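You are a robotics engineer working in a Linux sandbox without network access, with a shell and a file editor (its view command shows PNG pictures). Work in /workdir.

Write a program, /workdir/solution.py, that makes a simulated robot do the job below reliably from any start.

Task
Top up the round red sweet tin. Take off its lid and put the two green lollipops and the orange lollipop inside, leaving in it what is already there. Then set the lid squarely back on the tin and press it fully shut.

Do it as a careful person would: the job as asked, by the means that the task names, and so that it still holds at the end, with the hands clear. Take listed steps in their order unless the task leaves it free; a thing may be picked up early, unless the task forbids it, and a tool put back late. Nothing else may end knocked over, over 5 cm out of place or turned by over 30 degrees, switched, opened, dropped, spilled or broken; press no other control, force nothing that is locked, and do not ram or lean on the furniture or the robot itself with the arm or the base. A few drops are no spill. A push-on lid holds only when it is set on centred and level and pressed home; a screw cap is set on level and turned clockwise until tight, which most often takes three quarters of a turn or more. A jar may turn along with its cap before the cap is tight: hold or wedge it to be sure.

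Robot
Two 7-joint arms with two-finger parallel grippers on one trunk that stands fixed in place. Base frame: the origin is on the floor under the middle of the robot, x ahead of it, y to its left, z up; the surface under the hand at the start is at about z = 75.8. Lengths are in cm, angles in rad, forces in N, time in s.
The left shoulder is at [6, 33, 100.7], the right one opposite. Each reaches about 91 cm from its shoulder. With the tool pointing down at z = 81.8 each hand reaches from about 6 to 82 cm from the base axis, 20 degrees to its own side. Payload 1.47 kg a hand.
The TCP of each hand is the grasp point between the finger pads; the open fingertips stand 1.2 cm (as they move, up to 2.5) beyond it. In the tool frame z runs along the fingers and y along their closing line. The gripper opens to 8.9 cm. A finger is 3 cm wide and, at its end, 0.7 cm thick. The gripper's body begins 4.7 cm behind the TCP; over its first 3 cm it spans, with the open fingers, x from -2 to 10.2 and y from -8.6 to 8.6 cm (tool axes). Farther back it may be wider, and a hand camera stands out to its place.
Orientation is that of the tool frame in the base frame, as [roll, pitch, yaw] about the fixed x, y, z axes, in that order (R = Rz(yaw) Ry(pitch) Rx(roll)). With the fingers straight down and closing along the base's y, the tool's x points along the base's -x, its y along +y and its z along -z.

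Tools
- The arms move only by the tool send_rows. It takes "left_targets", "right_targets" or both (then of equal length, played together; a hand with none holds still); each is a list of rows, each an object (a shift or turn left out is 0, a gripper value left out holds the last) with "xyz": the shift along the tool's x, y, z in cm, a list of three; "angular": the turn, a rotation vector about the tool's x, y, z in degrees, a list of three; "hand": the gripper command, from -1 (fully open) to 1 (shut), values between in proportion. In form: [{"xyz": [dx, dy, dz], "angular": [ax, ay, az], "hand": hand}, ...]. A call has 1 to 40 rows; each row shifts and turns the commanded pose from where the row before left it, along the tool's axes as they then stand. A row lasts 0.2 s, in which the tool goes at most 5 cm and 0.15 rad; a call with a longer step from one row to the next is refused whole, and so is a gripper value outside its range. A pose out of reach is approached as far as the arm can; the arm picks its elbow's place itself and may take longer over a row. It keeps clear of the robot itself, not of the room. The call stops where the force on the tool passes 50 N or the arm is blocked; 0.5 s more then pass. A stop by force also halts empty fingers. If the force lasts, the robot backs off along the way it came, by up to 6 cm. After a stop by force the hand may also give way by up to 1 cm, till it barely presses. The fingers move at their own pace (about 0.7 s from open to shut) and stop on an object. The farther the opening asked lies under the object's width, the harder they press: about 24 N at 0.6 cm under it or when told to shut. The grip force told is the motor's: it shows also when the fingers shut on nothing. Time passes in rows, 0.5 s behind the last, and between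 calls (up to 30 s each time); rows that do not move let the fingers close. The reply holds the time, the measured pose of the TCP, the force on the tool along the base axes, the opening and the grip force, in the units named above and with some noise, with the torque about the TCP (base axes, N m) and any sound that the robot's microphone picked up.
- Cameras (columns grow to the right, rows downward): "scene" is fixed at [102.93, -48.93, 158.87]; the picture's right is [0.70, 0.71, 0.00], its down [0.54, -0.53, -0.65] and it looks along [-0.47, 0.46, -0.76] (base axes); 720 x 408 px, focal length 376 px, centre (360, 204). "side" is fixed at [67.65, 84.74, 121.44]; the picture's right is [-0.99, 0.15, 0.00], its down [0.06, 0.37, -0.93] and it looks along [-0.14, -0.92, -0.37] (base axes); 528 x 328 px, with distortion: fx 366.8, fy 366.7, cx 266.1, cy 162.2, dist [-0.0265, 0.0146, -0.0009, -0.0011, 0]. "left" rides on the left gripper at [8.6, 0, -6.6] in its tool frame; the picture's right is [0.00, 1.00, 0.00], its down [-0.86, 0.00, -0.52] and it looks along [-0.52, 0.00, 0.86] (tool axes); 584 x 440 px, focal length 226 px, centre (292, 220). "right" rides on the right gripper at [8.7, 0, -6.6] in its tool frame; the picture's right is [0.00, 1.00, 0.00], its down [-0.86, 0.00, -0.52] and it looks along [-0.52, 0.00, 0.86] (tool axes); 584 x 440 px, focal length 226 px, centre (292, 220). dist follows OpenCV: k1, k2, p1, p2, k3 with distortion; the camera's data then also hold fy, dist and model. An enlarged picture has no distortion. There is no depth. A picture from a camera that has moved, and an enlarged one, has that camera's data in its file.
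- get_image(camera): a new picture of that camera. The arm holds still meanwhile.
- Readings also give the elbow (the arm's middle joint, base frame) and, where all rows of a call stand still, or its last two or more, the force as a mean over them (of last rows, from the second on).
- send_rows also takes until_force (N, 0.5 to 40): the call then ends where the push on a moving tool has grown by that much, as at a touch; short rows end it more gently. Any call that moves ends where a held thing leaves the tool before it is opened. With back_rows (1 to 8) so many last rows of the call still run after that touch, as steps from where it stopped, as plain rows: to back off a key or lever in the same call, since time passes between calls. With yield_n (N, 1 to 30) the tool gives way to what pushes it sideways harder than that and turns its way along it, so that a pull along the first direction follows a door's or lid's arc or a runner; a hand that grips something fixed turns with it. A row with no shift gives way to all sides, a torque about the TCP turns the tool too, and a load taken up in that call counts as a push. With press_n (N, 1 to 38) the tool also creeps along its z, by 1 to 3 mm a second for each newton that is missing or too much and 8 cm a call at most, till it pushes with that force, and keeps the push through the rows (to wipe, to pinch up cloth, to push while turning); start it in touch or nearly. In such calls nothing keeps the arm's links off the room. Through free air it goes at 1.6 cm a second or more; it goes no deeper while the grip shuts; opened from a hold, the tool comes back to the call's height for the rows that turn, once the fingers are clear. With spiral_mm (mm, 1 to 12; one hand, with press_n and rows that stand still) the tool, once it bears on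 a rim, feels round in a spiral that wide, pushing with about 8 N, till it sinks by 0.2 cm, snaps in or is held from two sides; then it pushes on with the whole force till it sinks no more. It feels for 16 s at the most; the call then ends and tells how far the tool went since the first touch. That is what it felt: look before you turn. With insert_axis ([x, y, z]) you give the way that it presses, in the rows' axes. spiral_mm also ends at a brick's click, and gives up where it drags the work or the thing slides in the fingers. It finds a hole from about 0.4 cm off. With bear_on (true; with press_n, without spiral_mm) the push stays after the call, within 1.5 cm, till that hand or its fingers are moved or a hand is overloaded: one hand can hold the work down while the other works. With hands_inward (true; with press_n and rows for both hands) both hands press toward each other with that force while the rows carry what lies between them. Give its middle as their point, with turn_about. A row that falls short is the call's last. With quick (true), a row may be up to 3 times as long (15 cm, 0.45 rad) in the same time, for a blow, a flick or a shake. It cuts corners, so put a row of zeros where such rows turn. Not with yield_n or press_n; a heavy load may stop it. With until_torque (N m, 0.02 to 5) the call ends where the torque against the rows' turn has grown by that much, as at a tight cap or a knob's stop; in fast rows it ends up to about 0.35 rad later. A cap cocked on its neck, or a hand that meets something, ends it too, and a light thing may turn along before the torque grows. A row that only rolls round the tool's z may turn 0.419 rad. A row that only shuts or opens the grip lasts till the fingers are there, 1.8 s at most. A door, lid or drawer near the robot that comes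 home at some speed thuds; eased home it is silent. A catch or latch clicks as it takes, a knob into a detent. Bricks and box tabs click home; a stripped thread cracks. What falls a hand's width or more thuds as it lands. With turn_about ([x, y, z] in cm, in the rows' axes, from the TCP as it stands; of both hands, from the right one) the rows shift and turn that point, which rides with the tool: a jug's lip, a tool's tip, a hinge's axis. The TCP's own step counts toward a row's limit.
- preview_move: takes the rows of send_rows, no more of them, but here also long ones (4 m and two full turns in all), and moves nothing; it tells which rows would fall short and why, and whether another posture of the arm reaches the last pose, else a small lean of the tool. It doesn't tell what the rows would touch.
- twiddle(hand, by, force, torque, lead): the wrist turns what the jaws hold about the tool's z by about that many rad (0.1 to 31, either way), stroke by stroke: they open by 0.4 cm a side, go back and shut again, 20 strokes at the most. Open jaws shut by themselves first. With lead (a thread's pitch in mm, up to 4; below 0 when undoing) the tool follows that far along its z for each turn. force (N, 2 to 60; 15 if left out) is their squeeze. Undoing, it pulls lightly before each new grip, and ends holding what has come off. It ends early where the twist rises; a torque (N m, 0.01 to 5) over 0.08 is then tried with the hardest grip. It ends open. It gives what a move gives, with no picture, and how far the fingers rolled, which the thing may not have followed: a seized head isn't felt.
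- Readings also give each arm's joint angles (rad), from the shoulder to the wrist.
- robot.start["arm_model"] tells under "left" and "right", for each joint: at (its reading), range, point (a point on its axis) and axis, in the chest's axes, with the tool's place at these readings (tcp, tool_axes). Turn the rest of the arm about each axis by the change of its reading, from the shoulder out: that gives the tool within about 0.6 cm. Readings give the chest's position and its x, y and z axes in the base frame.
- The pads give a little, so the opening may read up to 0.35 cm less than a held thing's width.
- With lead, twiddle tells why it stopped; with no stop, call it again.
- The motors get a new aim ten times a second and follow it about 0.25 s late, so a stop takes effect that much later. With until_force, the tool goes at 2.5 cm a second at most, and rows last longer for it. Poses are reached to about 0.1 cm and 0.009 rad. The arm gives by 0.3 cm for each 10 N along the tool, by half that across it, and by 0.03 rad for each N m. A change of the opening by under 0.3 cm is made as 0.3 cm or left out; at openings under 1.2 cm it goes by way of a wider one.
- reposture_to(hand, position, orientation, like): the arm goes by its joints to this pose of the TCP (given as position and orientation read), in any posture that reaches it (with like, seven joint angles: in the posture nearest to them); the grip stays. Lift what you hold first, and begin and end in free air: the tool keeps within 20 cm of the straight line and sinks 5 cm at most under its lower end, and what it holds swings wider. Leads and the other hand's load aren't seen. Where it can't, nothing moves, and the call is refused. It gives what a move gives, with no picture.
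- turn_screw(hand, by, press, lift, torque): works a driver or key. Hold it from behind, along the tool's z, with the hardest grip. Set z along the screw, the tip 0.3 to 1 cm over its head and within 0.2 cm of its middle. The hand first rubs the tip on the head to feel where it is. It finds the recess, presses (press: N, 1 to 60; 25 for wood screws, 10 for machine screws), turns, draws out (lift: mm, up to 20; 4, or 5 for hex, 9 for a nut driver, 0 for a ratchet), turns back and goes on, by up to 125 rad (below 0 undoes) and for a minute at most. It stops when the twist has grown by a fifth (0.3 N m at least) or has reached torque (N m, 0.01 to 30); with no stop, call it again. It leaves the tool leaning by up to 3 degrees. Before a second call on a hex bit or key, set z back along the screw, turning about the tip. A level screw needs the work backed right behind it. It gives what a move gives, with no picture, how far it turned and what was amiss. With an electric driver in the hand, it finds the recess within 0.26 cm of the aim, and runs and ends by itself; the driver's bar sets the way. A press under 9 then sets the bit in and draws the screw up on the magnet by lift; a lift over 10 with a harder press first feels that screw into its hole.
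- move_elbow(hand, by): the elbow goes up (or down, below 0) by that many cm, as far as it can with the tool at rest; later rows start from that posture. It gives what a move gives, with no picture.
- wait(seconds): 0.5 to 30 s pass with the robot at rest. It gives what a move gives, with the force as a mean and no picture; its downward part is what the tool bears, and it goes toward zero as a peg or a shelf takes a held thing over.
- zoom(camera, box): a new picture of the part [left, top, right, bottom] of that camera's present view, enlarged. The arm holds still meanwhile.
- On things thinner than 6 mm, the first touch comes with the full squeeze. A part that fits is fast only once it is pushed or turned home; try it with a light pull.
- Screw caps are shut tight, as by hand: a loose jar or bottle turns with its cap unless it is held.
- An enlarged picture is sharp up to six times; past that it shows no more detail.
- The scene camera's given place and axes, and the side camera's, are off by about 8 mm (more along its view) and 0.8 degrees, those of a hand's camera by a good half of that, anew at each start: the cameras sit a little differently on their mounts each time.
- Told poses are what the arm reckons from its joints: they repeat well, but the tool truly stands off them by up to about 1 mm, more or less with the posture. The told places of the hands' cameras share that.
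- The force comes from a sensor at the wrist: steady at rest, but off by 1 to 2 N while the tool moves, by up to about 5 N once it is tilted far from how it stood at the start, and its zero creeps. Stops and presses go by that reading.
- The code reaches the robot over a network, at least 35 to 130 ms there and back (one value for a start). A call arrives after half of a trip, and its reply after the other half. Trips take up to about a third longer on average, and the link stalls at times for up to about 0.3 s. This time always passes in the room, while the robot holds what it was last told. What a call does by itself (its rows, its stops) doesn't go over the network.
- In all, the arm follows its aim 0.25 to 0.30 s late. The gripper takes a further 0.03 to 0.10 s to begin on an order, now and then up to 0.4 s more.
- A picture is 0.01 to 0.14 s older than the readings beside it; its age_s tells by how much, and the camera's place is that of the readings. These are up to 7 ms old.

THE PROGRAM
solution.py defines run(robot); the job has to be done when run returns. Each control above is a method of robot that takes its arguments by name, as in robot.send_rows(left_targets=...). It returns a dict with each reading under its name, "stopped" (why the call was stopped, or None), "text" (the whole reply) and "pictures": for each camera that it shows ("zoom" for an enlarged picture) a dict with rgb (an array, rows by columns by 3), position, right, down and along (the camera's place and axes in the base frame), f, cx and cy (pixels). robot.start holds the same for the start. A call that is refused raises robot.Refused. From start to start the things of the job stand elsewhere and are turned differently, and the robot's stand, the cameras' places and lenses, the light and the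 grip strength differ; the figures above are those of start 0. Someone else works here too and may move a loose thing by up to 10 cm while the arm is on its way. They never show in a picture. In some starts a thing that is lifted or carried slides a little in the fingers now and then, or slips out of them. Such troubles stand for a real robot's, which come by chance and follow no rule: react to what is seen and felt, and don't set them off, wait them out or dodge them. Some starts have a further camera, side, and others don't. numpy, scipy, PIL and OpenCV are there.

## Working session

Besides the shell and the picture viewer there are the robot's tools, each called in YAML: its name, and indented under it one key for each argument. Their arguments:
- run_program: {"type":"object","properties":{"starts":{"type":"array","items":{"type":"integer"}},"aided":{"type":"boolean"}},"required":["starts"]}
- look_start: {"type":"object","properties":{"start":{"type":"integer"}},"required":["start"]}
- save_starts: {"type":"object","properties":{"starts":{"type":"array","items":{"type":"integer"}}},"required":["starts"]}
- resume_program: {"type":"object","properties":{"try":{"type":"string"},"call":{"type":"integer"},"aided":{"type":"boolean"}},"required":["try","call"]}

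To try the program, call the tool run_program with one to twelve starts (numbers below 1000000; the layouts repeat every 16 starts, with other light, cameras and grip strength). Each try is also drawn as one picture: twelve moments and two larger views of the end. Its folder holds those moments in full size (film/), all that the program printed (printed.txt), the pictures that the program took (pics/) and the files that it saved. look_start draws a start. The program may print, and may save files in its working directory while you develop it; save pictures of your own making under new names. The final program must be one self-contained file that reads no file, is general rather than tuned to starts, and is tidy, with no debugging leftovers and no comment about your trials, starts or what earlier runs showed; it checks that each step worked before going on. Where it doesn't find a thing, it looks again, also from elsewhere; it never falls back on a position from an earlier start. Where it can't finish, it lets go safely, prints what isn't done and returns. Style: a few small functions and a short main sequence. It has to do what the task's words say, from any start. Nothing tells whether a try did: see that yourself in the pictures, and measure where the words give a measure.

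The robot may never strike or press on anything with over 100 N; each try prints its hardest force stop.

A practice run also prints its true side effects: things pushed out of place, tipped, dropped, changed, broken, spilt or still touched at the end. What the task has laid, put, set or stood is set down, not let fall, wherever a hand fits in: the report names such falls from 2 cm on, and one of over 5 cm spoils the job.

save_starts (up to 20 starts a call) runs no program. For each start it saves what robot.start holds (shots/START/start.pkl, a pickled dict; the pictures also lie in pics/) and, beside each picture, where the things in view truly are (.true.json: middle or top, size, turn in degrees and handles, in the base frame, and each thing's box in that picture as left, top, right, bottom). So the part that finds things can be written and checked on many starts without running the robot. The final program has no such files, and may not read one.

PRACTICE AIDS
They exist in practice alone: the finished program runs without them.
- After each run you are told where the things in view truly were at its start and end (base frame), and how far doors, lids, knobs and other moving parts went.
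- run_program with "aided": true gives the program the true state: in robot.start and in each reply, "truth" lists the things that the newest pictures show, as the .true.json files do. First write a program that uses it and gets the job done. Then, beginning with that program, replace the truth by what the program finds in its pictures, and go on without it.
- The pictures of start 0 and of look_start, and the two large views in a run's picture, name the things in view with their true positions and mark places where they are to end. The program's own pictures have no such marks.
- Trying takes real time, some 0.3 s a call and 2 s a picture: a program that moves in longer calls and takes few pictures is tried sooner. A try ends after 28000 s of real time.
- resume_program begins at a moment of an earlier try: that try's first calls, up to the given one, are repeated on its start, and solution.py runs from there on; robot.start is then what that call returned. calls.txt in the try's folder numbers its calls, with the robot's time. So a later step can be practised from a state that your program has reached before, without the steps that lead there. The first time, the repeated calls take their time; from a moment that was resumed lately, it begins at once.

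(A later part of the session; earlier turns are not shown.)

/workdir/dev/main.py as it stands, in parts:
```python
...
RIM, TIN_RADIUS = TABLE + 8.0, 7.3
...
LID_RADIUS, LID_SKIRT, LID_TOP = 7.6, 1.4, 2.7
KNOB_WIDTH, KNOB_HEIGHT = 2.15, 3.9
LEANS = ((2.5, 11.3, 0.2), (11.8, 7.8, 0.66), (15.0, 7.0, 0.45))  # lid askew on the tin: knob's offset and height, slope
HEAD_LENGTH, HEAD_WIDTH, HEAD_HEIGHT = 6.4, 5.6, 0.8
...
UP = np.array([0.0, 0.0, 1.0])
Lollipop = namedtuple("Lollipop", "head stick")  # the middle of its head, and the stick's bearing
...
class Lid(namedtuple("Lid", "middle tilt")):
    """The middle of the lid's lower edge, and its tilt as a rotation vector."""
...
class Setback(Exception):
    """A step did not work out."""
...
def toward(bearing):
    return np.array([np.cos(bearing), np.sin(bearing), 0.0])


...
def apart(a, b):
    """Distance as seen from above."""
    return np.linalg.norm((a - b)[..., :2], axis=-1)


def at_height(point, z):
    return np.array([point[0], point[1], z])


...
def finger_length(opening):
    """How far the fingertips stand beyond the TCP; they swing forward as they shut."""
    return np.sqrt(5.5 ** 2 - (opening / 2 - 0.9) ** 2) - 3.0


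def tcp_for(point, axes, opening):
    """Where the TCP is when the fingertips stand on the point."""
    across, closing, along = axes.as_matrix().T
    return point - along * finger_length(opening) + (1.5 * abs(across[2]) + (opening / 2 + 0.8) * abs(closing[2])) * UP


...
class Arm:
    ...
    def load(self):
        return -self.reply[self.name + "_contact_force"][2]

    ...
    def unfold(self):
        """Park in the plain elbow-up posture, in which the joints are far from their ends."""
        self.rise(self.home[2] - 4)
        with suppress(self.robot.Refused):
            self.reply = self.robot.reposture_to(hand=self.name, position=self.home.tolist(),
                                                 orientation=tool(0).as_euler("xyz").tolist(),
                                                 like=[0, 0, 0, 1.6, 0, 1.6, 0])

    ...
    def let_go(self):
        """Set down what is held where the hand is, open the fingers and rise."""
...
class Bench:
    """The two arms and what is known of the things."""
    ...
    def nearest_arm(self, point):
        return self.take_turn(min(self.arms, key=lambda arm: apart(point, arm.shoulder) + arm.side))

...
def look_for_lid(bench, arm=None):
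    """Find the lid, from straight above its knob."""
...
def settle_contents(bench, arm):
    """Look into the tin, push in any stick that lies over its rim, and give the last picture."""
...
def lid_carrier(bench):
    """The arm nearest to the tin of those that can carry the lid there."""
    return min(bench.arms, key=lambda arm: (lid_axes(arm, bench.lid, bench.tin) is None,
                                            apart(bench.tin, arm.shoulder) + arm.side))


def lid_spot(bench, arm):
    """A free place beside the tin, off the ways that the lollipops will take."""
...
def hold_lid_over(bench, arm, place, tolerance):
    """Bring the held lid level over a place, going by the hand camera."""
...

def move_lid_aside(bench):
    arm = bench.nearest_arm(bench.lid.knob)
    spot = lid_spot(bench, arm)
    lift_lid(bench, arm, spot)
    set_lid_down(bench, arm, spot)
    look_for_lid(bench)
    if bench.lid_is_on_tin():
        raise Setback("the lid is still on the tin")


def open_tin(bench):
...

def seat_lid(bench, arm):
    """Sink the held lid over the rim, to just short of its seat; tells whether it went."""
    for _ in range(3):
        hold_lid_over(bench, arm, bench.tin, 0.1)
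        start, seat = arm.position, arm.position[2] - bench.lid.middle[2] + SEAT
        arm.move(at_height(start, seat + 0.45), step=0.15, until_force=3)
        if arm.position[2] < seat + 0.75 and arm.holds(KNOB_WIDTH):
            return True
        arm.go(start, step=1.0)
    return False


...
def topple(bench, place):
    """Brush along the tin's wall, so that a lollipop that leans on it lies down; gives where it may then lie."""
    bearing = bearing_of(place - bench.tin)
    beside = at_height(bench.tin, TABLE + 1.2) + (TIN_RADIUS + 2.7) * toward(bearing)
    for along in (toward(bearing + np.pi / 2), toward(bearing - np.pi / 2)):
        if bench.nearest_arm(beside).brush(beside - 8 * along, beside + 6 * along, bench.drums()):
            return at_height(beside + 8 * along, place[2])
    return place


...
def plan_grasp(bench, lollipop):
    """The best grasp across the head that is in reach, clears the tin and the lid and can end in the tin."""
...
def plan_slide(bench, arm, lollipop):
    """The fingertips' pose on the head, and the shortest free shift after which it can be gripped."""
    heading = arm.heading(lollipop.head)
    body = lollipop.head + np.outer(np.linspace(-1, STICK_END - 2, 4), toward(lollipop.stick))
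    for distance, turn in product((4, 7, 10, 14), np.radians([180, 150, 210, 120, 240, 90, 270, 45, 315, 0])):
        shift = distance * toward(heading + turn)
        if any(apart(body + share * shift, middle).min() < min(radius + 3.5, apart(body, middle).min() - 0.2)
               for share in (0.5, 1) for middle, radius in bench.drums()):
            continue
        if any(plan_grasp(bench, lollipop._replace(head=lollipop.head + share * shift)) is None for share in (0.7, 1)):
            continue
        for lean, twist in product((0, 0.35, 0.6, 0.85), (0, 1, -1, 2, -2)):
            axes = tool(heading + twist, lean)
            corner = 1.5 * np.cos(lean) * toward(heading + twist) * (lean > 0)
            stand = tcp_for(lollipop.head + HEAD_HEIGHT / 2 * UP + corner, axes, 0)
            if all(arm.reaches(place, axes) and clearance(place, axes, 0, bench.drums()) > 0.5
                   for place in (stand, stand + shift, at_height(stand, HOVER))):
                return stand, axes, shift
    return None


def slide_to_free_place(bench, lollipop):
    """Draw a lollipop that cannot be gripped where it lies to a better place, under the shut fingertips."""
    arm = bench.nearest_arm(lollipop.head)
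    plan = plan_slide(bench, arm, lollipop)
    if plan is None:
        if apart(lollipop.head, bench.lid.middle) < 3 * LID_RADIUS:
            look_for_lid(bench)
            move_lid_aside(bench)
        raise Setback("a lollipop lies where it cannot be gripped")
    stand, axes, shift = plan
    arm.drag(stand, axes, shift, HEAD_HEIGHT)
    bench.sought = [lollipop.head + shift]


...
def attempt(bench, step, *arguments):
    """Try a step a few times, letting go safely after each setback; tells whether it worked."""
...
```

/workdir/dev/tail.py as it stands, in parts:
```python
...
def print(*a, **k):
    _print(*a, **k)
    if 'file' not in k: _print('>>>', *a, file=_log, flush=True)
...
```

View /workdir/dev/o.png

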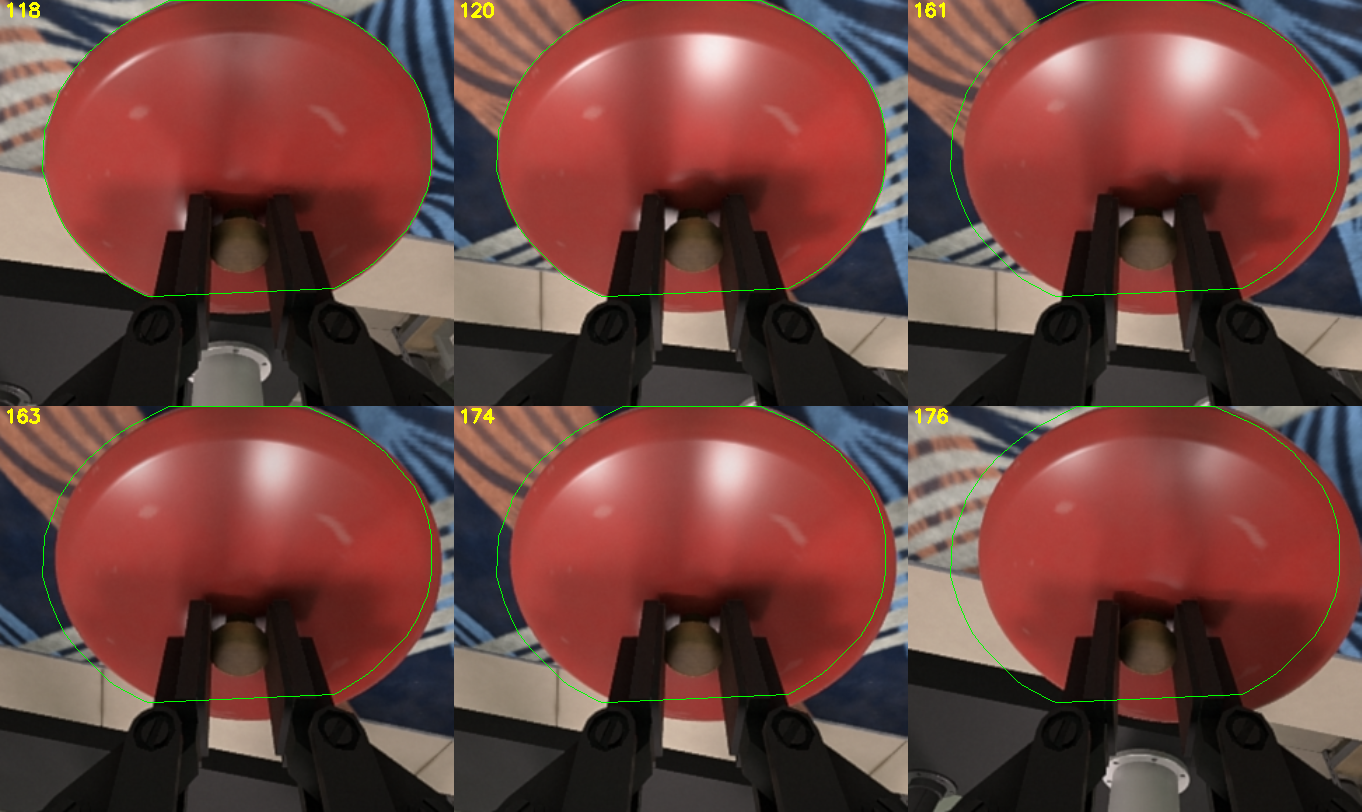

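```bash
cd /workdir; python - <<'E'
s=open('dev/main.py').read()
def rep(a,b):
    global s
    assert s.count(a)==1,(a,s.count(a)); s=s.replace(a,b)
rep('''    """Sink the held lid over the rim, to just short of its seat; tells whether it went."""
    for _ in range(3):
        hold_lid_over(bench, arm, bench.tin, 0.1)
''','''    """Sink the held lid over the rim to just short of its seat, feeling about a little; tells whether it went."""
    for x, y in ((0, 0), (0, 0), (1, 0), (-1, 0), (0, 1), (0, -1)):
        hold_lid_over(bench, arm, bench.tin + 0.16 * np.array([x, y, 0]), 0.1)
''')
open('dev/main.py','w').write(s)
E
cat > dev/res.py <<'E'

# ---- development: go on from just after a drop beside the open tin
def _run(robot):
    bench = Bench(robot)
    first = robot.start["left_position"][2] < 100
    colour, rest = ("green", ("green", "green", "orange")) if first else ("orange", ("orange",))
    for arm in bench.arms: arm.unfold()
    bench.tin = np.array([58, -5 if first else 0, RIM])
    look_for_lid(bench); settle_contents(bench, lid_carrier(bench))
    bench.fallen_in = [colour]
    print([attempt(bench, put_in, c) for c in rest], attempt(bench, close_tin))
E
cat dev/main.py dev/tail.py dev/res.py > solution.py; grep -A8 'inject drop' runs/028_start14654/log.txt | cut -c1-100; sed -n 56,66p runs/028_start14654/calls.txt
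```

```text
inject drop at [-3.97, 5.99, 3.26] dist 7.2
55 grip<_g l [54.07, 0.89, 87.21] Fz 0.3 w 6.61  
56 _g<lay_in_tin l [54.07, 0.89, 87.22] Fz 0.5 w 6.61  
57 grip<_g l [54.08, 0.9, 87.22] Fz 0.3 w 0.0  
>>> Setback: injected: the held thing left the tool
58 grip<let_go l [54.07, 0.9, 87.22] Fz 0.2 w 1.22  
59 rise<let_go l [54.03, 0.92, 91.55] Fz -0.1 w 1.22  
60 _g<travel l [42.0, 34.0, 105.93] Fz 0.0 w 1.22  
61 _g<travel r [52.86, -8.05, 93.39] Fz 0.3 w 3.27  
56 89.9 s send_rows
57 91.3 s send_rows
58 91.3 s zoom
59 91.4 s get_image
60 92.4 s send_rows
61 93.5 s send_rows
62 96.3 s send_rows
63 99.5 s send_rows
64 99.5 s get_image
65 102.9 s send_rows
66 104.3 s send_rows
```

resume_program:
  try: "027_start44645"
  call: 103

```text
start 44645: the program ran to its end; ended at 385 s after 114 calls; force stops 0; side effects: none; picture: runs/030_start44645/film.png
truly, at the start (base frame, cm): sweet tin middle [58.0, 0.0, 80.0], turned -90.0 degrees; lollipop middle [45.8, 6.7, 76.4], turned -85.0 degrees; lollipop middle [68.8, 21.7, 76.4], turned -93.0 degrees; lollipop middle [63.5, -32.7, 76.4], turned -20.0 degrees; lid middle [58.0, 0.0, 84.8], turned -90.0 degrees
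truly, at the end (base frame, cm): sweet tin middle [58.1, 0.2, 80.0], turned -89.0 degrees; lollipop middle [57.7, 0.1, 81.6], turned -175.0 degrees; lollipop middle [58.0, 0.3, 80.8], turned -176.0 degrees; lollipop middle [57.8, -0.2, 82.4], turned -180.0 degrees; lid middle [58.1, 0.2, 84.8], turned -91.0 degrees; lollipop middle [58.3, 1.5, 80.0], turned 141.0 degrees; lollipop middle [58.4, -1.3, 79.2], turned -134.0 degrees; lollipop middle [57.9, 0.9, 78.4], turned 161.0 degrees; lollipop middle [57.9, -0.7, 77.6], turned -154.0 degrees
[True] True
```

```bash
cd /workdir; grep -E 'topple|find_lollipop|patches|plan_slide|>>>' runs/030_start44645/log.txt | grep -v -E 'grip<|rise<' | cut -c1-140
```

```text
   = patches ([60.6, -7.2, 76.4], [63.8, -2.0, 76.4])
   = find_lollipop None
   = find_lollipop None
   = patches ([60.6, -7.2, 76.4], [63.8, -2.0, 76.4])
   = find_lollipop None
   = find_lollipop None
54 brush<topple r [53.95, -12.16, 79.73] Fz 0.4 w 0.0  
55 brush<topple r [61.25, -9.57, 79.77] Fz 0.4 w 0.0 TOUCH 
   = find_lollipop ([66.23, -7.63, 76.4], -2.93)
   = plan_slide ([66.23, -7.63, 79.23], R[2.54, 0.0, -3.14], [2.72, -6.45, 0.0])
   = patches ([60.6, -7.2, 76.4], [63.8, -2.0, 76.4])
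   = find_lollipop ([68.55, -12.88, 76.4], -2.98)
   = find_lollipop ([68.55, -12.78, 76.4], -2.98)
   = find_lollipop ([68.52, -12.64, 85.52], -2.98)
>>> [True] True
```

resume_program:
  try: "028_start14654"
  call: 61

```text
start 14654: the program ran to its end; ended at 1274 s after 648 calls; force stops 0; side effects: none; picture: runs/031_start14654/film.png
truly, at the start (base frame, cm): sweet tin middle [58.0, -5.0, 80.0], turned -90.0 degrees; lollipop middle [43.4, 12.9, 76.4], turned 118.0 degrees; lollipop middle [50.2, 27.6, 76.4], turned 175.0 degrees; lollipop middle [65.4, -42.7, 76.4], turned -115.0 degrees; lid middle [58.0, -5.0, 84.8], turned -90.0 degrees
truly, at the end (base frame, cm): sweet tin middle [58.0, -5.0, 80.0], turned -90.0 degrees; lollipop middle [55.6, 2.6, 78.8], turned -173.0 degrees; tin top [58.0, -5.0, 76.4], turned -90.0 degrees; lollipop middle [57.6, -5.1, 80.8], turned -176.0 degrees; lollipop middle [57.7, -4.8, 81.6], turned -176.0 degrees; lid middle [58.0, -5.0, 84.8], turned -92.0 degrees; lollipop middle [58.2, -3.7, 80.0], turned 140.0 degrees; lollipop middle [58.3, -6.5, 79.2], turned -135.0 degrees; lollipop middle [57.8, -4.3, 78.4], turned 160.0 degrees; lollipop middle [57.9, -5.9, 77.6], turned -155.0 degrees; lollipop middle [57.7, -5.0, 76.8], turned -180.0 degrees
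Setback: no loose green lollipop was found
Setback: no loose green lollipop was found
Setback: no loose green lollipop was found
Setback: no loose green lollipop was found
Setback: no loose green lollipop was found
Setback: no loose green lollipop was found
Setback: no loose green lollipop was found
Setback: no loose green lollipop was found
Setback: no loose green lollipop was found
Setback: no loose green lollipop was found
Setback: the lollipop was missed
[True, False, True] True
```

```bash
cd /workdir; grep -E 'topple|find_lollipop|patches|plan_slide|>>>|pic .* look_down_on<look_for_loll' runs/031_start14654/log.txt | grep -v -E 'grip<|rise<' | cut -c1-140 | sed -n 1,48p
```

```text
   = patches ([52.6, 26.8, 76.4], [57.4, 0.8, 76.4], [55.8, 21.6, 76.4])
28 pic left look_down_on<look_for_lollipop
   = find_lollipop ([52.4, 27.4, 76.4], 3.04)
   = find_lollipop ([52.4, 27.4, 76.4], 3.04)
   = find_lollipop ([52.43, 27.58, 85.49], 3.04)
   = patches ([52.6, 26.8, 76.4], [57.4, 0.8, 76.4], [55.8, 21.6, 76.4])
47 pic left look_down_on<look_for_lollipop
   = find_lollipop None
51 pic right look_down_on<look_for_lollipop
   = find_lollipop None
55 pic left look_down_on<look_for_lollipop
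   = find_lollipop None
   = patches ([57.4, 0.8, 76.4])
74 pic right look_down_on<look_for_lollipop
   = find_lollipop None
78 brush<topple l [64.92, 5.9, 79.51] Fz 0.1 w 0.0  
79 brush<topple l [50.78, 4.23, 79.6] Fz 0.1 w 0.0  
83 pic left look_down_on<look_for_lollipop
   = find_lollipop None
   = patches ([57.4, 0.8, 76.4])
   = patches ([66.6, -41.2, 76.4], [66.2, -47.2, 76.4])
>>> Setback: no loose green lollipop was found
   = patches ([57.4, 0.8, 76.4])
110 pic right look_down_on<look_for_lollipop
   = find_lollipop None
   = patches ([57.4, 0.4, 76.4])
128 pic right look_down_on<look_for_lollipop
   = find_lollipop None
132 brush<topple l [64.8, 5.75, 79.5] Fz -0.2 w 0.0  
133 brush<topple l [50.98, 4.27, 79.5] Fz 0.1 w 0.0  
137 pic left look_down_on<look_for_lollipop
   = find_lollipop None
   = patches ([57.4, 0.4, 76.4])
   = patches ([66.6, -41.2, 76.4], [66.2, -47.2, 76.4])
>>> Setback: no loose green lollipop was found
   = patches ([57.4, 0.4, 76.4])
164 pic right look_down_on<look_for_lollipop
   = find_lollipop None
   = patches ([57.4, 0.4, 76.4])
182 pic right look_down_on<look_for_lollipop
   = find_lollipop None
186 brush<topple l [64.77, 5.86, 79.64] Fz -0.3 w 0.0  
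187 brush<topple l [50.95, 4.19, 79.67] Fz 0.1 w 0.0  
191 pic left look_down_on<look_for_lollipop
   = find_lollipop None
   = patches ([57.4, 0.4, 76.4])
   = patches ([66.2, -41.2, 76.4], [65.8, -47.2, 76.4])
>>> Setback: no loose green lollipop was found
```

```bash
cd /workdir; sed -i 's/beside = at_height(bench.tin, TABLE + 1.2) + (TIN_RADIUS + 2.7) \* toward(bearing)/beside = at_height(bench.tin, TABLE + 2.8) + (TIN_RADIUS + 1.8) * toward(bearing)/' dev/main.py; grep -n 'beside =' dev/main.py; cat dev/main.py dev/tail.py dev/res.py > solution.py
```

```text
797:    beside = at_height(bench.tin, TABLE + 2.8) + (TIN_RADIUS + 1.8) * toward(bearing)
```

resume_program:
  try: "028_start14654"
  call: 61

```text
start 14654: the program ran to its end; ended at 393 s after 174 calls; force stops 0; side effects: none; picture: runs/032_start14654/film.png
truly, at the start (base frame, cm): sweet tin middle [58.0, -5.0, 80.0], turned -90.0 degrees; lollipop middle [43.4, 12.9, 76.4], turned 118.0 degrees; lollipop middle [50.2, 27.6, 76.4], turned 175.0 degrees; lollipop middle [65.4, -42.7, 76.4], turned -115.0 degrees; lid middle [58.0, -5.0, 84.8], turned -90.0 degrees
truly, at the end (base frame, cm): sweet tin middle [58.1, -5.0, 80.0], turned -90.0 degrees; lollipop middle [58.0, -5.1, 81.6], turned -176.0 degrees; lollipop middle [57.8, -5.2, 80.8], turned -176.0 degrees; lollipop middle [57.7, -5.0, 82.4], turned -176.0 degrees; lid middle [58.1, -5.0, 84.8], turned -90.0 degrees; lollipop middle [58.2, -3.7, 80.0], turned 140.0 degrees; lollipop middle [58.3, -6.5, 79.2], turned -135.0 degrees; lollipop middle [57.9, -4.3, 78.4], turned 160.0 degrees; lollipop middle [57.9, -5.9, 77.6], turned -155.0 degrees; lollipop middle [57.7, -5.0, 76.8], turned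 -180.0 degrees
Setback: the lollipop was missed
[True, True, True] True
```

resume_program:
  try: "027_start44645"
  call: 103

```text
start 44645: the program ran to its end; ended at 386 s after 117 calls; force stops 0; side effects: none; picture: runs/033_start44645/film.png
truly, at the start (base frame, cm): sweet tin middle [58.0, 0.0, 80.0], turned -90.0 degrees; lollipop middle [45.8, 6.7, 76.4], turned -85.0 degrees; lollipop middle [68.8, 21.7, 76.4], turned -93.0 degrees; lollipop middle [63.5, -32.7, 76.4], turned -20.0 degrees; lid middle [58.0, 0.0, 84.8], turned -90.0 degrees
truly, at the end (base frame, cm): sweet tin middle [58.1, 0.0, 80.0], turned -90.0 degrees; lollipop middle [57.7, -0.1, 81.6], turned -176.0 degrees; tin top [58.1, 0.0, 76.4], turned -90.0 degrees; lollipop middle [58.0, 0.1, 80.8], turned -176.0 degrees; lid middle [58.1, 0.0, 84.8], turned -90.0 degrees; lollipop middle [58.3, 1.3, 80.0], turned 140.0 degrees; lollipop middle [58.4, -1.5, 79.2], turned -135.0 degrees; lollipop middle [57.9, 0.7, 78.4], turned 160.0 degrees; lollipop middle [57.9, -0.9, 77.6], turned -155.0 degrees
[True] True
```

```bash
cd /workdir; grep -E 'topple|find_lollipop|plan_slide|>>>|lower<lay' runs/033_start44645/log.txt | grep -v -E 'grip<|rise<' | cut -c1-140; cat > dev/last.py <<'E'
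# the last look into the open tin and the last look at the shut lid, for each run folder
import sys,glob,re,pickle,cv2,numpy as np; from PIL import Image
ims=[]
for d in sorted(sum((glob.glob('runs/'+a+'*') for a in sys.argv[1:]),[])):
    rec={k:p for k,c,p,_ in pickle.load(open(d+'/rec.pkl','rb'))}; t=open(d+'/log.txt').read()
    pair=[]
    for why in ('look_into_tin','look_for_lid'):
        n=int(re.findall(r'(\d+) pic \w+ look_down_on<'+why,t)[-1])
        im=cv2.resize(rec[n]['rgb'][70:370,142:442],(210,210),interpolation=cv2.INTER_AREA); pair.append(im)
    im=np.hstack(pair); cv2.putText(im,d.split('start')[1],(4,16),0,0.6,(255,255,0),2); ims.append(im)
while len(ims)>3 and len(ims)%3: ims.append(ims[0]*0)
Image.fromarray(np.vstack([np.hstack(ims[i:i+3]) for i in range(0,len(ims),3)])).save('dev/o.png')
E
python dev/last.py 032 033
```

```text
   = find_lollipop None
   = find_lollipop None
   = find_lollipop None
   = find_lollipop None
54 brush<topple r [53.48, -11.29, 81.12] Fz 0.5 w 0.0  
55 brush<topple r [66.89, -6.43, 81.13] Fz 0.5 w 0.0  
   = find_lollipop ([64.02, -8.35, 76.4], -2.67)
   = find_lollipop ([64.12, -8.35, 76.4], -2.67)
   = plan_slide ([64.1, -8.48, 79.65], R[-1.74, 0.0, -2.54], [-1.22, -9.93, 0.0])
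   = find_lollipop ([63.3, -16.97, 76.4], -2.67)
   = find_lollipop ([63.3, -16.97, 76.4], -2.67)
   = find_lollipop ([63.42, -16.78, 85.5], -2.67)
83 lower<lay_in_tin r [59.44, -0.11, 86.7] Fz 0.4 w 5.61  
84 lower<lay_in_tin r [59.54, -0.08, 84.18] Fz 2.3 w 5.61 TOUCH 
>>> [True] True
```

View /workdir/dev/o.png

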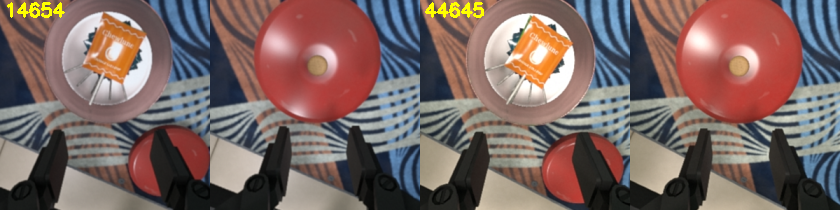

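```bash
cd /workdir; python - <<'E'
s=open('dev/main.py').read()
def rep(a,b):
    global s
    assert s.count(a)==1,(a,s.count(a)); s=s.replace(a,b)
rep('''LEANS = ((2.5, 11.3, 0.2), (11.8, 7.8, 0.66), (15.0, 7.0, 0.45))  # lid askew on the tin: knob's offset and height, slope''',
    '''LEANS = ((2.5, 11.3, 0.2), (11.8, 7.8, 0.66), (15.0, 7.0, 0.45))  # askew on the tin: knob's offset and height, slope''')
rep('''    return point - along * finger_length(opening) + (1.5 * abs(across[2]) + (opening / 2 + 0.8) * abs(closing[2])) * UP''',
    '''    lowest_corner = 1.5 * abs(across[2]) + (opening / 2 + 0.8) * abs(closing[2])
    return point - along * finger_length(opening) + lowest_corner * UP''')
rep('''    """The fingertips' pose on the head, and the shortest free shift after which it can be gripped."""''',
    '''    """The fingertips' pose on the head and the shortest free shift after which it can be gripped, or None."""''')
rep('''        if apart(lollipop.head, bench.lid.middle) < 3 * LID_RADIUS:
            look_for_lid(bench)
            move_lid_aside(bench)
''','''        if apart(lollipop.head, bench.lid.middle) < 3 * LID_RADIUS:
            move_lid_aside(bench)
''')
rep('''        look_for_lid(bench)
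        move_lid_aside(bench)
        raise Setback(f"no loose''','''        move_lid_aside(bench)
        raise Setback(f"no loose''')
rep('''def move_lid_aside(bench):
    arm = bench.nearest_arm(bench.lid.knob)''','''def move_lid_aside(bench):
    """Take the lid from where it was last seen to a free place on the table."""
    arm = bench.nearest_arm(bench.lid.knob)''')
open('dev/main2.py','w').write(s)
E
python -m pyflakes dev/main2.py 2>&1 | head; python - <<'E'
import re,ast
s=open('/workdir/dev/main2.py').read(); t=ast.parse(s)
names=[n.name for n in ast.walk(t) if isinstance(n,(ast.FunctionDef,ast.ClassDef))]+re.findall(r'\b[A-Z][A-Z_]{2,}\b',s)
print([n for n in set(names) if len(re.findall(r'\b'+n+r'\b',s))<2])
print(sorted(((n.end_lineno-n.lineno+1,n.name) for n in ast.walk(t) if isinstance(n,ast.FunctionDef)),reverse=True)[:8])
print([i+1 for i,l in enumerate(s.split('\n')) if len(l)>120])
E
```

```text
python3.13: No module named pyflakes
['ZXY', 'BORDER_CONSTANT', 'run', 'INTER_LINEAR']
[(25, 'mount_error'), (23, 'lift_lid'), (20, 'fit_outline'), (19, 'put_in'), (19, 'plan_slide'), (19, 'find_lollipop'), (18, 'look_for_lid'), (17, 'lay_in_tin')]
[]
```

```bash
cd /workdir; python - <<'E'
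s=open('dev/main2.py').read()
def rep(a,b):
    global s
    assert s.count(a)==1,(a,s.count(a)); s=s.replace(a,b)
rep('''3 * LID_RADIUS:
            move_lid_aside(bench)
''','''3 * LID_RADIUS:
            shift_lid(bench)
''')
rep('''        move_lid_aside(bench)
        raise Setback(f"no loose''','''        shift_lid(bench)
        raise Setback(f"no loose''')
rep('''def seat_lid(bench, arm):''','''def shift_lid(bench):
    """Move the lid to another place on the table, and leave the tin open even if that goes wrong."""
    try:
        look_for_lid(bench)
        move_lid_aside(bench)
    except Setback:
        for arm in bench.arms:
            arm.let_go()
        open_tin(bench)


def seat_lid(bench, arm):''')
open('dev/main.py','w').write(s)
E
rm dev/main2.py; cat dev/main.py dev/tail.py > solution.py; python -c "import ast;ast.parse(open('solution.py').read())"; cp dev/main.py dev/main_v6.py
```

```text
(no output)
```

run_program:
  starts: [61,62,63,64,65,66,67,68,69,70,71,72]

```text
start 61: the program ran to its end; ended at 282 s after 159 calls; force stops 0; side effects: none; picture: runs/034_start61/film.png
truly, at the start (base frame, cm): sweet tin middle [63.0, -5.0, 80.0], turned -90.0 degrees; lollipop middle [75.5, 29.3, 76.4], turned 42.0 degrees; lollipop middle [80.4, 15.4, 76.4], turned 108.0 degrees; lollipop middle [48.5, -38.6, 76.4], turned 45.0 degrees; lid middle [63.0, -5.0, 84.8], turned -90.0 degrees
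truly, at the end (base frame, cm): sweet tin middle [63.0, -5.0, 80.0], turned -90.0 degrees; lollipop middle [63.0, -5.1, 80.8], turned -177.0 degrees; lollipop middle [62.8, -5.2, 81.6], turned -177.0 degrees; lollipop middle [63.2, -4.8, 82.4], turned 169.0 degrees; lid middle [63.0, -5.0, 84.8], turned -90.0 degrees; lollipop gift pack middle [47.2, -75.8, 90.0], turned -5.0 degrees
Setback: the lollipop was missed
Done: the lollipops are in and the lid is shut.

start 62: the program ran to its end; ended at 230 s after 132 calls; force stops 0; side effects: none; picture: runs/034_start62/film.png
truly, at the start (base frame, cm): sweet tin middle [58.0, -5.0, 80.0], turned -90.0 degrees; lollipop middle [43.4, 12.9, 76.4], turned 118.0 degrees; lollipop middle [50.2, 27.6, 76.4], turned 175.0 degrees; lollipop middle [65.4, -42.7, 76.4], turned -115.0 degrees; lid middle [58.0, -5.0, 84.8], turned -90.0 degrees
truly, at the end (base frame, cm): sweet tin middle [58.0, -5.0, 80.0], turned -90.0 degrees; lollipop middle [57.9, -5.1, 80.8], turned -176.0 degrees; lollipop middle [57.7, -5.0, 81.6], turned -177.0 degrees; lollipop middle [57.7, -4.6, 82.4], turned -178.0 degrees; lid middle [58.0, -5.0, 84.8], turned -90.0 degrees; lollipop middle [58.2, -3.7, 80.0], turned 140.0 degrees; lollipop middle [58.3, -6.5, 79.2], turned -135.0 degrees; lollipop middle [57.8, -4.3, 78.4], turned 160.0 degrees; lollipop middle [57.9, -5.9, 77.6], turned -155.0 degrees; lollipop gift pack middle [42.2, -75.8, 90.0], turned -5.0 degrees
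Done: the lollipops are in and the lid is shut.

start 63: the program ran to its end; ended at 232 s after 130 calls; force stops 0; side effects: none; picture: runs/034_start63/film.png
truly, at the start (base frame, cm): sweet tin middle [58.0, 5.0, 80.0], turned -90.0 degrees; lollipop middle [61.4, 42.3, 76.4], turned -170.0 degrees; lollipop middle [69.2, 26.8, 76.4], turned -114.0 degrees; lollipop middle [42.3, -17.2, 76.4], turned 19.0 degrees; lid middle [58.0, 5.0, 84.8], turned -90.0 degrees
truly, at the end (base frame, cm): sweet tin middle [58.1, 5.1, 80.0], turned -90.0 degrees; lollipop middle [57.7, 5.2, 81.6], turned -177.0 degrees; lollipop middle [58.1, 5.2, 80.8], turned -162.0 degrees; lollipop middle [58.0, 5.2, 82.4], turned 169.0 degrees; lollipop gift pack middle [42.2, -65.8, 90.0], turned -5.0 degrees; lollipop gift pack middle [42.2, -65.5, 86.0], turned 180.0 degrees; lollipop gift pack middle [42.2, -65.1, 82.0], turned -10.0 degrees; lollipop gift pack middle [69.2, -61.0, 98.0], turned 10.0 degrees; lid middle [58.1, 5.1, 84.8], turned -90.0 degrees; lollipop gift pack middle [69.2, -61.5, 94.0], turned 178.0 degrees; lollipop gift pack middle [42.2, -65.0, 78.0], turned 180.0 degrees; lollipop gift pack middle [69.2, -62.4, 90.0], turned 5.0 degrees; lollipop gift pack middle [69.2, -62.7, 86.0], turned -170.0 degrees
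Done: the lollipops are in and the lid is shut.

start 64: the program ran to its end; ended at 227 s after 130 calls; force stops 0; side effects: none; picture: runs/034_start64/film.png
truly, at the start (base frame, cm): sweet tin middle [63.0, -5.0, 80.0], turned -90.0 degrees; lollipop middle [60.1, 31.2, 76.4], turned 169.0 degrees; lollipop middle [77.9, 24.7, 76.4], turned 154.0 degrees; lollipop middle [73.8, -32.1, 76.4], turned -22.0 degrees; lid middle [63.0, -5.0, 84.8], turned -90.0 degrees
truly, at the end (base frame, cm): sweet tin middle [63.0, -4.9, 80.0], turned -90.0 degrees; lollipop middle [62.8, -5.0, 80.8], turned -177.0 degrees; lollipop middle [62.8, -5.0, 81.6], turned -175.0 degrees; lollipop middle [63.0, -4.8, 82.4], turned 169.0 degrees; lid middle [63.0, -4.9, 84.8], turned -90.0 degrees; lollipop gift pack middle [47.2, -75.8, 90.0], turned -5.0 degrees
Done: the lollipops are in and the lid is shut.

start 65: the program ran to its end; ended at 234 s after 130 calls; force stops 0; side effects: none; picture: runs/034_start65/film.png
truly, at the start (base frame, cm): sweet tin middle [63.0, 0.0, 80.0], turned -90.0 degrees; lollipop middle [58.6, 31.8, 76.4], turned -87.0 degrees; lollipop middle [73.3, 36.7, 76.4], turned 9.0 degrees; lollipop middle [53.5, -37.4, 76.4], turned -31.0 degrees; lid middle [63.0, 0.0, 84.8], turned -90.0 degrees
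truly, at the end (base frame, cm): sweet tin middle [63.1, -0.1, 80.0], turned -90.0 degrees; lollipop middle [62.9, -0.3, 80.8], turned -173.0 degrees; lollipop middle [62.7, -0.4, 81.5], turned -174.0 degrees; lollipop middle [63.0, -0.3, 82.3], turned 172.0 degrees; lollipop gift pack middle [47.2, -70.8, 90.0], turned -5.0 degrees; lollipop gift pack middle [47.2, -70.5, 86.0], turned 180.0 degrees; lollipop gift pack middle [47.2, -70.1, 82.0], turned -10.0 degrees
Done: the lollipops are in and the lid is shut.

start 66: the program ran to its end; ended at 258 s after 140 calls; force stops 0; side effects: none; picture: runs/034_start66/film.png
truly, at the start (base frame, cm): sweet tin middle [53.0, -10.0, 80.0], turned -90.0 degrees; lollipop middle [43.4, 27.4, 76.4], turned -122.0 degrees; lollipop middle [77.6, 9.2, 76.4], turned -118.0 degrees; lollipop middle [53.6, -45.1, 76.4], turned -106.0 degrees; lid middle [53.0, -10.0, 84.8], turned -90.0 degrees
truly, at the end (base frame, cm): sweet tin middle [53.0, -10.0, 80.0], turned -90.0 degrees; lollipop middle [53.0, -9.8, 81.6], turned -178.0 degrees; lollipop middle [53.4, -10.1, 80.8], turned -177.0 degrees; lollipop middle [52.6, -10.1, 82.4], turned -177.0 degrees; lid middle [53.0, -10.0, 84.8], turned -90.0 degrees; lollipop middle [53.2, -8.7, 80.0], turned 140.0 degrees; lollipop middle [53.3, -11.5, 79.2], turned -135.0 degrees; lollipop middle [52.8, -9.3, 78.4], turned 160.0 degrees; lollipop middle [52.9, -10.9, 77.6], turned -155.0 degrees
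Done: the lollipops are in and the lid is shut.

start 67: the program ran to its end; ended at 270 s after 157 calls; force stops 0; side effects: none; picture: runs/034_start67/film.png
truly, at the start (base frame, cm): sweet tin middle [68.0, 5.0, 80.0], turned -90.0 degrees; lollipop middle [50.8, 42.4, 76.4], turned -64.0 degrees; lollipop middle [77.0, 26.4, 76.4], turned -90.0 degrees; lollipop middle [61.9, -19.6, 76.4], turned 147.0 degrees; lid middle [68.0, 5.0, 84.8], turned -90.0 degrees
truly, at the end (base frame, cm): sweet tin middle [68.1, 5.0, 80.0], turned -90.0 degrees; lollipop middle [68.2, 5.1, 81.6], turned -162.0 degrees; lollipop middle [68.6, 4.9, 80.8], turned -116.0 degrees; lollipop middle [68.0, 5.1, 82.4], turned -161.0 degrees; lollipop gift pack middle [52.2, -65.8, 90.0], turned -5.0 degrees; lollipop gift pack middle [52.2, -65.5, 86.0], turned 180.0 degrees; lollipop gift pack middle [52.2, -65.1, 82.0], turned -10.0 degrees; lollipop gift pack middle [52.2, -65.0, 78.0], turned 180.0 degrees; lid middle [68.1, 5.0, 84.8], turned -90.0 degrees
Setback: the lollipop was missed
Done: the lollipops are in and the lid is shut.

start 68: the program ran to its end; ended at 237 s after 132 calls; force stops 0; side effects: none; picture: runs/034_start68/film.png
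truly, at the start (base frame, cm): sweet tin middle [63.0, 5.0, 80.0], turned -90.0 degrees; lollipop middle [51.0, 31.6, 76.4], turned -74.0 degrees; lollipop middle [75.0, 27.5, 76.4], turned 140.0 degrees; lollipop middle [57.7, -34.4, 76.4], turned 61.0 degrees; lid middle [63.0, 5.0, 84.8], turned -90.0 degrees
truly, at the end (base frame, cm): sweet tin middle [63.0, 5.0, 80.0], turned -90.0 degrees; lollipop middle [62.9, 4.8, 81.6], turned -161.0 degrees; lollipop middle [63.0, 5.0, 80.8], turned -178.0 degrees; lollipop middle [63.0, 5.0, 82.4], turned 168.0 degrees; lollipop gift pack middle [47.2, -65.8, 90.0], turned -5.0 degrees; lollipop gift pack middle [47.2, -65.5, 86.0], turned 180.0 degrees; lollipop gift pack middle [47.2, -65.1, 82.0], turned -10.0 degrees; lid middle [63.0, 5.0, 84.8], turned -90.0 degrees; lollipop gift pack middle [47.2, -65.0, 78.0], turned 180.0 degrees; lollipop gift pack middle [74.2, -61.0, 98.0], turned 10.0 degrees; lollipop gift pack middle [74.2, -61.5, 94.0], turned 178.0 degrees
Done: the lollipops are in and the lid is shut.

start 69: the program ran to its end; ended at 264 s after 147 calls; force stops 0; side effects: none; picture: runs/034_start69/film.png
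truly, at the start (base frame, cm): sweet tin middle [58.0, 0.0, 80.0], turned -90.0 degrees; lollipop middle [45.8, 6.6, 76.4], turned -85.0 degrees; lollipop middle [68.8, 21.6, 76.4], turned -93.0 degrees; lollipop middle [63.5, -32.7, 76.4], turned -20.0 degrees; lid middle [58.0, 0.0, 84.8], turned -90.0 degrees
truly, at the end (base frame, cm): sweet tin middle [58.0, 0.0, 80.0], turned -90.0 degrees; lollipop middle [57.5, 0.1, 81.6], turned -177.0 degrees; lollipop middle [58.0, -0.4, 80.8], turned -177.0 degrees; lollipop middle [58.0, 0.1, 82.4], turned 168.0 degrees; lollipop gift pack middle [42.2, -70.8, 90.0], turned -5.0 degrees; lollipop gift pack middle [42.2, -70.5, 86.0], turned 180.0 degrees; lollipop gift pack middle [69.2, -66.0, 98.0], turned 10.0 degrees; lollipop gift pack middle [42.2, -70.1, 82.0], turned -10.0 degrees; lid middle [58.0, 0.0, 84.8], turned -90.0 degrees; lollipop gift pack middle [69.2, -66.5, 94.0], turned 178.0 degrees
Setback: the lollipop was missed
Done: the lollipops are in and the lid is shut.

start 70: the program ran to its end; ended at 234 s after 132 calls; force stops 0; side effects: none; picture: runs/034_start70/film.png
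truly, at the start (base frame, cm): sweet tin middle [53.0, 10.0, 80.0], turned -90.0 degrees; lollipop middle [35.4, 21.3, 76.4], turned 97.0 degrees; lollipop middle [80.8, 32.8, 76.4], turned -45.0 degrees; lollipop middle [54.5, -24.2, 76.4], turned 6.0 degrees; lid middle [53.0, 10.0, 84.8], turned -90.0 degrees
truly, at the end (base frame, cm): sweet tin middle [53.0, 9.9, 80.0], turned -90.0 degrees; lollipop middle [52.7, 10.0, 80.8], turned -171.0 degrees; lollipop middle [52.9, 9.7, 81.5], turned -155.0 degrees; lollipop middle [52.9, 9.7, 82.3], turned 174.0 degrees; lollipop gift pack middle [37.2, -60.8, 90.0], turned -5.0 degrees; lollipop gift pack middle [64.2, -56.0, 98.0], turned 10.0 degrees; lollipop gift pack middle [37.2, -60.5, 86.0], turned 180.0 degrees; lollipop gift pack middle [64.2, -56.5, 94.0], turned 178.0 degrees; lid middle [53.0, 9.9, 84.8], turned -90.0 degrees; lollipop gift pack middle [37.2, -60.1, 82.0], turned -10.0 degrees; lollipop gift pack middle [64.2, -57.4, 90.0], turned 5.0 degrees; lollipop gift pack middle [64.2, -57.7, 86.0], turned -170.0 degrees; lollipop gift pack middle [37.2, -60.0, 78.0], turned 180.0 degrees; lollipop gift pack middle [63.4, -57.8, 82.0], turned 170.0 degrees; lollipop gift pack middle [62.8, -58.9, 78.0], turned 180.0 degrees
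Done: the lollipops are in and the lid is shut.

start 71: the program ran to its end; ended at 216 s after 130 calls; force stops 0; side effects: none; picture: runs/034_start71/film.png
truly, at the start (base frame, cm): sweet tin middle [58.0, 5.0, 80.0], turned -90.0 degrees; lollipop middle [41.5, 15.4, 76.4], turned -176.0 degrees; lollipop middle [71.3, 28.1, 76.4], turned 156.0 degrees; lollipop middle [47.1, -23.4, 76.4], turned -48.0 degrees; lid middle [58.0, 5.0, 84.8], turned -90.0 degrees
truly, at the end (base frame, cm): sweet tin middle [58.0, 5.0, 80.0], turned -90.0 degrees; lollipop middle [57.7, 5.0, 80.8], turned -176.0 degrees; lollipop middle [57.8, 4.8, 81.6], turned -177.0 degrees; lollipop middle [57.8, 5.1, 82.4], turned -177.0 degrees; lollipop gift pack middle [42.2, -65.8, 90.0], turned -5.0 degrees; lollipop gift pack middle [42.2, -65.5, 86.0], turned 180.0 degrees; lollipop gift pack middle [69.2, -61.0, 98.0], turned 10.0 degrees; lollipop gift pack middle [42.2, -65.1, 82.0], turned -10.0 degrees; lid middle [58.0, 5.0, 84.8], turned -90.0 degrees; lollipop gift pack middle [69.2, -61.5, 94.0], turned 178.0 degrees; lollipop gift pack middle [42.2, -65.0, 78.0], turned 180.0 degrees; lollipop gift pack middle [69.2, -62.4, 90.0], turned 5.0 degrees; lollipop gift pack middle [69.2, -62.7, 86.0], turned -170.0 degrees
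Done: the lollipops are in and the lid is shut.

start 72: the program ran to its end; ended at 227 s after 132 calls; force stops 0; side effects: none; picture: runs/034_start72/film.png
truly, at the start (base frame, cm): sweet tin middle [63.0, -5.0, 80.0], turned -90.0 degrees; lollipop middle [57.9, 29.2, 76.4], turned -21.0 degrees; lollipop middle [81.3, 29.0, 76.4], turned 20.0 degrees; lollipop middle [57.8, -32.4, 76.4], turned 66.0 degrees; lid middle [63.0, -5.0, 84.8], turned -90.0 degrees
truly, at the end (base frame, cm): sweet tin middle [63.0, -5.0, 80.0], turned -90.0 degrees; lollipop middle [63.3, -5.0, 80.8], turned -177.0 degrees; lollipop middle [63.3, -5.3, 81.6], turned -133.0 degrees; lollipop middle [63.2, -5.1, 82.7], turned 169.0 degrees; lid middle [63.0, -5.0, 84.8], turned -90.0 degrees; lollipop gift pack middle [47.2, -75.8, 90.0], turned -5.0 degrees
Done: the lollipops are in and the lid is shut.
```

```bash
cd /workdir; python dev/last.py 034; cat > dev/t6.py <<'E'
import sys; sys.path.insert(0,'dev')
import main as m, numpy as np, types, collections
from multiprocessing import Pool
def layout(rng):
    tin=np.array([rng.choice([53,58,63,68]),rng.choice([-10,-5,0,5,10]),m.RIM],float); L=[]
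    for lo,hi in (((-18,2),(8,38)),((0,17),(28,38)),((-16,-39),(12,0))):
        while True:
            c=m.at_height(tin,76.4)+[*rng.uniform(lo,hi),0]; st=rng.uniform(-np.pi,np.pi)
            if m.apart(c,tin)>13.5 and all(m.apart(c,l.head)>11 for l in L) and c[0]<83: break
        L.append(m.Lollipop(c-2.1*m.toward(st),st))
    return tin,L
def case(seed):
    rng=np.random.default_rng(seed); tin,L=layout(rng)
    B=m.Bench(types.SimpleNamespace(start={})); B.tin=tin; B.pile=np.array([1.6,0.1,-4.]); B.lid=m.Lid(m.at_height(tin,m.SEAT),np.zeros(3))
    m.patches=lambda v,c,h:[l.head for l in (L[:2] if c=='green' else L[2:])]
    near=lambda p:min(B.arms,key=lambda arm:m.apart(p,arm.shoulder)+arm.side)
    try: spot=m.lid_spot(B,near(tin))
    except m.Setback: return [('nospot',tin)]
    B.lid=m.Lid(spot,np.zeros(3)); out=[]
    body=np.vstack([l.head+np.outer([-3,0,3,7.5],m.toward(l.stick)) for l in L])
    if m.apart(body,spot).min()<m.LID_RADIUS+2.8: out.append(('lidclose',tin,spot,m.apart(body,spot).min()))
    for l in L:
        for moved in (0,1):
            if moved:
                h=l.head+rng.uniform(5,10)*m.toward(rng.uniform(0,6.3))
                if m.apart(h,tin)<11 or m.apart(h,spot)<11 or h[0]<tin[0]-20: continue
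                l=l._replace(head=h)
            k='G' if m.plan_grasp(B,l) else 's' if m.plan_slide(B,near(l.head),l) else 'NONE'
            out.append((k+str(moved),tin,l.head,l.stick,spot))
    return out
if __name__=='__main__':
    with Pool(2) as P: R=sum(P.map(case,range(400)),[])
    print(collections.Counter(r[0] for r in R))
    for r in R:
        if r[0][0] not in 'Gs': print(r[0],[np.round(x[:2],1).tolist() if np.ndim(x) else round(float(x),1) for x in r[1:]])
E
time python dev/t6.py
```

```text
Counter({'G0': 1128, 'G1': 974, 's1': 126, 's0': 71, 'lidclose': 21, 'NONE1': 7, 'NONE0': 1})
NONE1 [[68.0, 10.0], [92.0, 27.3], 2.0, [57.0, 29.1]]
lidclose [[68.0, 5.0], [57.0, 24.1], 10.0]
lidclose [[68.0, 5.0], [79.0, 24.1], 9.2]
lidclose [[58.0, -5.0], [58.0, -24.0], 9.6]
lidclose [[58.0, 10.0], [49.4, 33.5], 9.4]
lidclose [[63.0, -5.0], [52.0, -24.1], 9.2]
NONE1 [[58.0, -10.0], [85.5, 14.0], 1.1, [67.5, -26.5]]
lidclose [[68.0, 10.0], [74.5, -7.9], 10.2]
NONE1 [[68.0, 5.0], [88.4, 39.7], -1.2, [58.5, -11.5]]
lidclose [[63.0, 0.0], [52.0, -19.1], 9.4]
NONE0 [[68.0, 5.0], [82.7, 25.5], -1.6, [64.2, 26.7]]
NONE1 [[68.0, 5.0], [76.2, 22.9], -1.6, [64.2, 26.7]]
lidclose [[58.0, -5.0], [69.0, -24.1], 10.2]
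lidclose [[63.0, 5.0], [54.4, 28.5], 8.8]
NONE1 [[68.0, 0.0], [89.5, 22.8], 1.7, [77.5, -16.5]]
lidclose [[53.0, 0.0], [42.0, -19.1], 8.2]
lidclose [[68.0, 10.0], [57.0, 29.1], 8.3]
lidclose [[63.0, 10.0], [54.4, -13.5], 7.3]
lidclose [[63.0, -10.0], [52.0, -29.1], 6.3]
lidclose [[63.0, 0.0], [71.6, -23.5], 7.2]
lidclose [[53.0, 5.0], [42.0, -14.1], 9.8]
lidclose [[53.0, 0.0], [59.5, -17.9], 10.4]
lidclose [[53.0, -5.0], [42.0, -24.1], 8.7]
lidclose [[58.0, 5.0], [47.0, -14.1], 8.9]
lidclose [[53.0, 10.0], [53.0, -9.0], 9.7]
NONE1 [[58.0, -5.0], [82.1, 6.8], -2.0, [47.0, -24.1]]
lidclose [[68.0, -10.0], [57.0, -29.1], 10.3]
NONE1 [[68.0, 10.0], [87.0, 22.9], 1.3, [57.0, 29.1]]
lidclose [[63.0, -5.0], [52.0, -24.1], 9.7]
real	0m11.141s
user	0m21.385s
sys	0m0.065s
```

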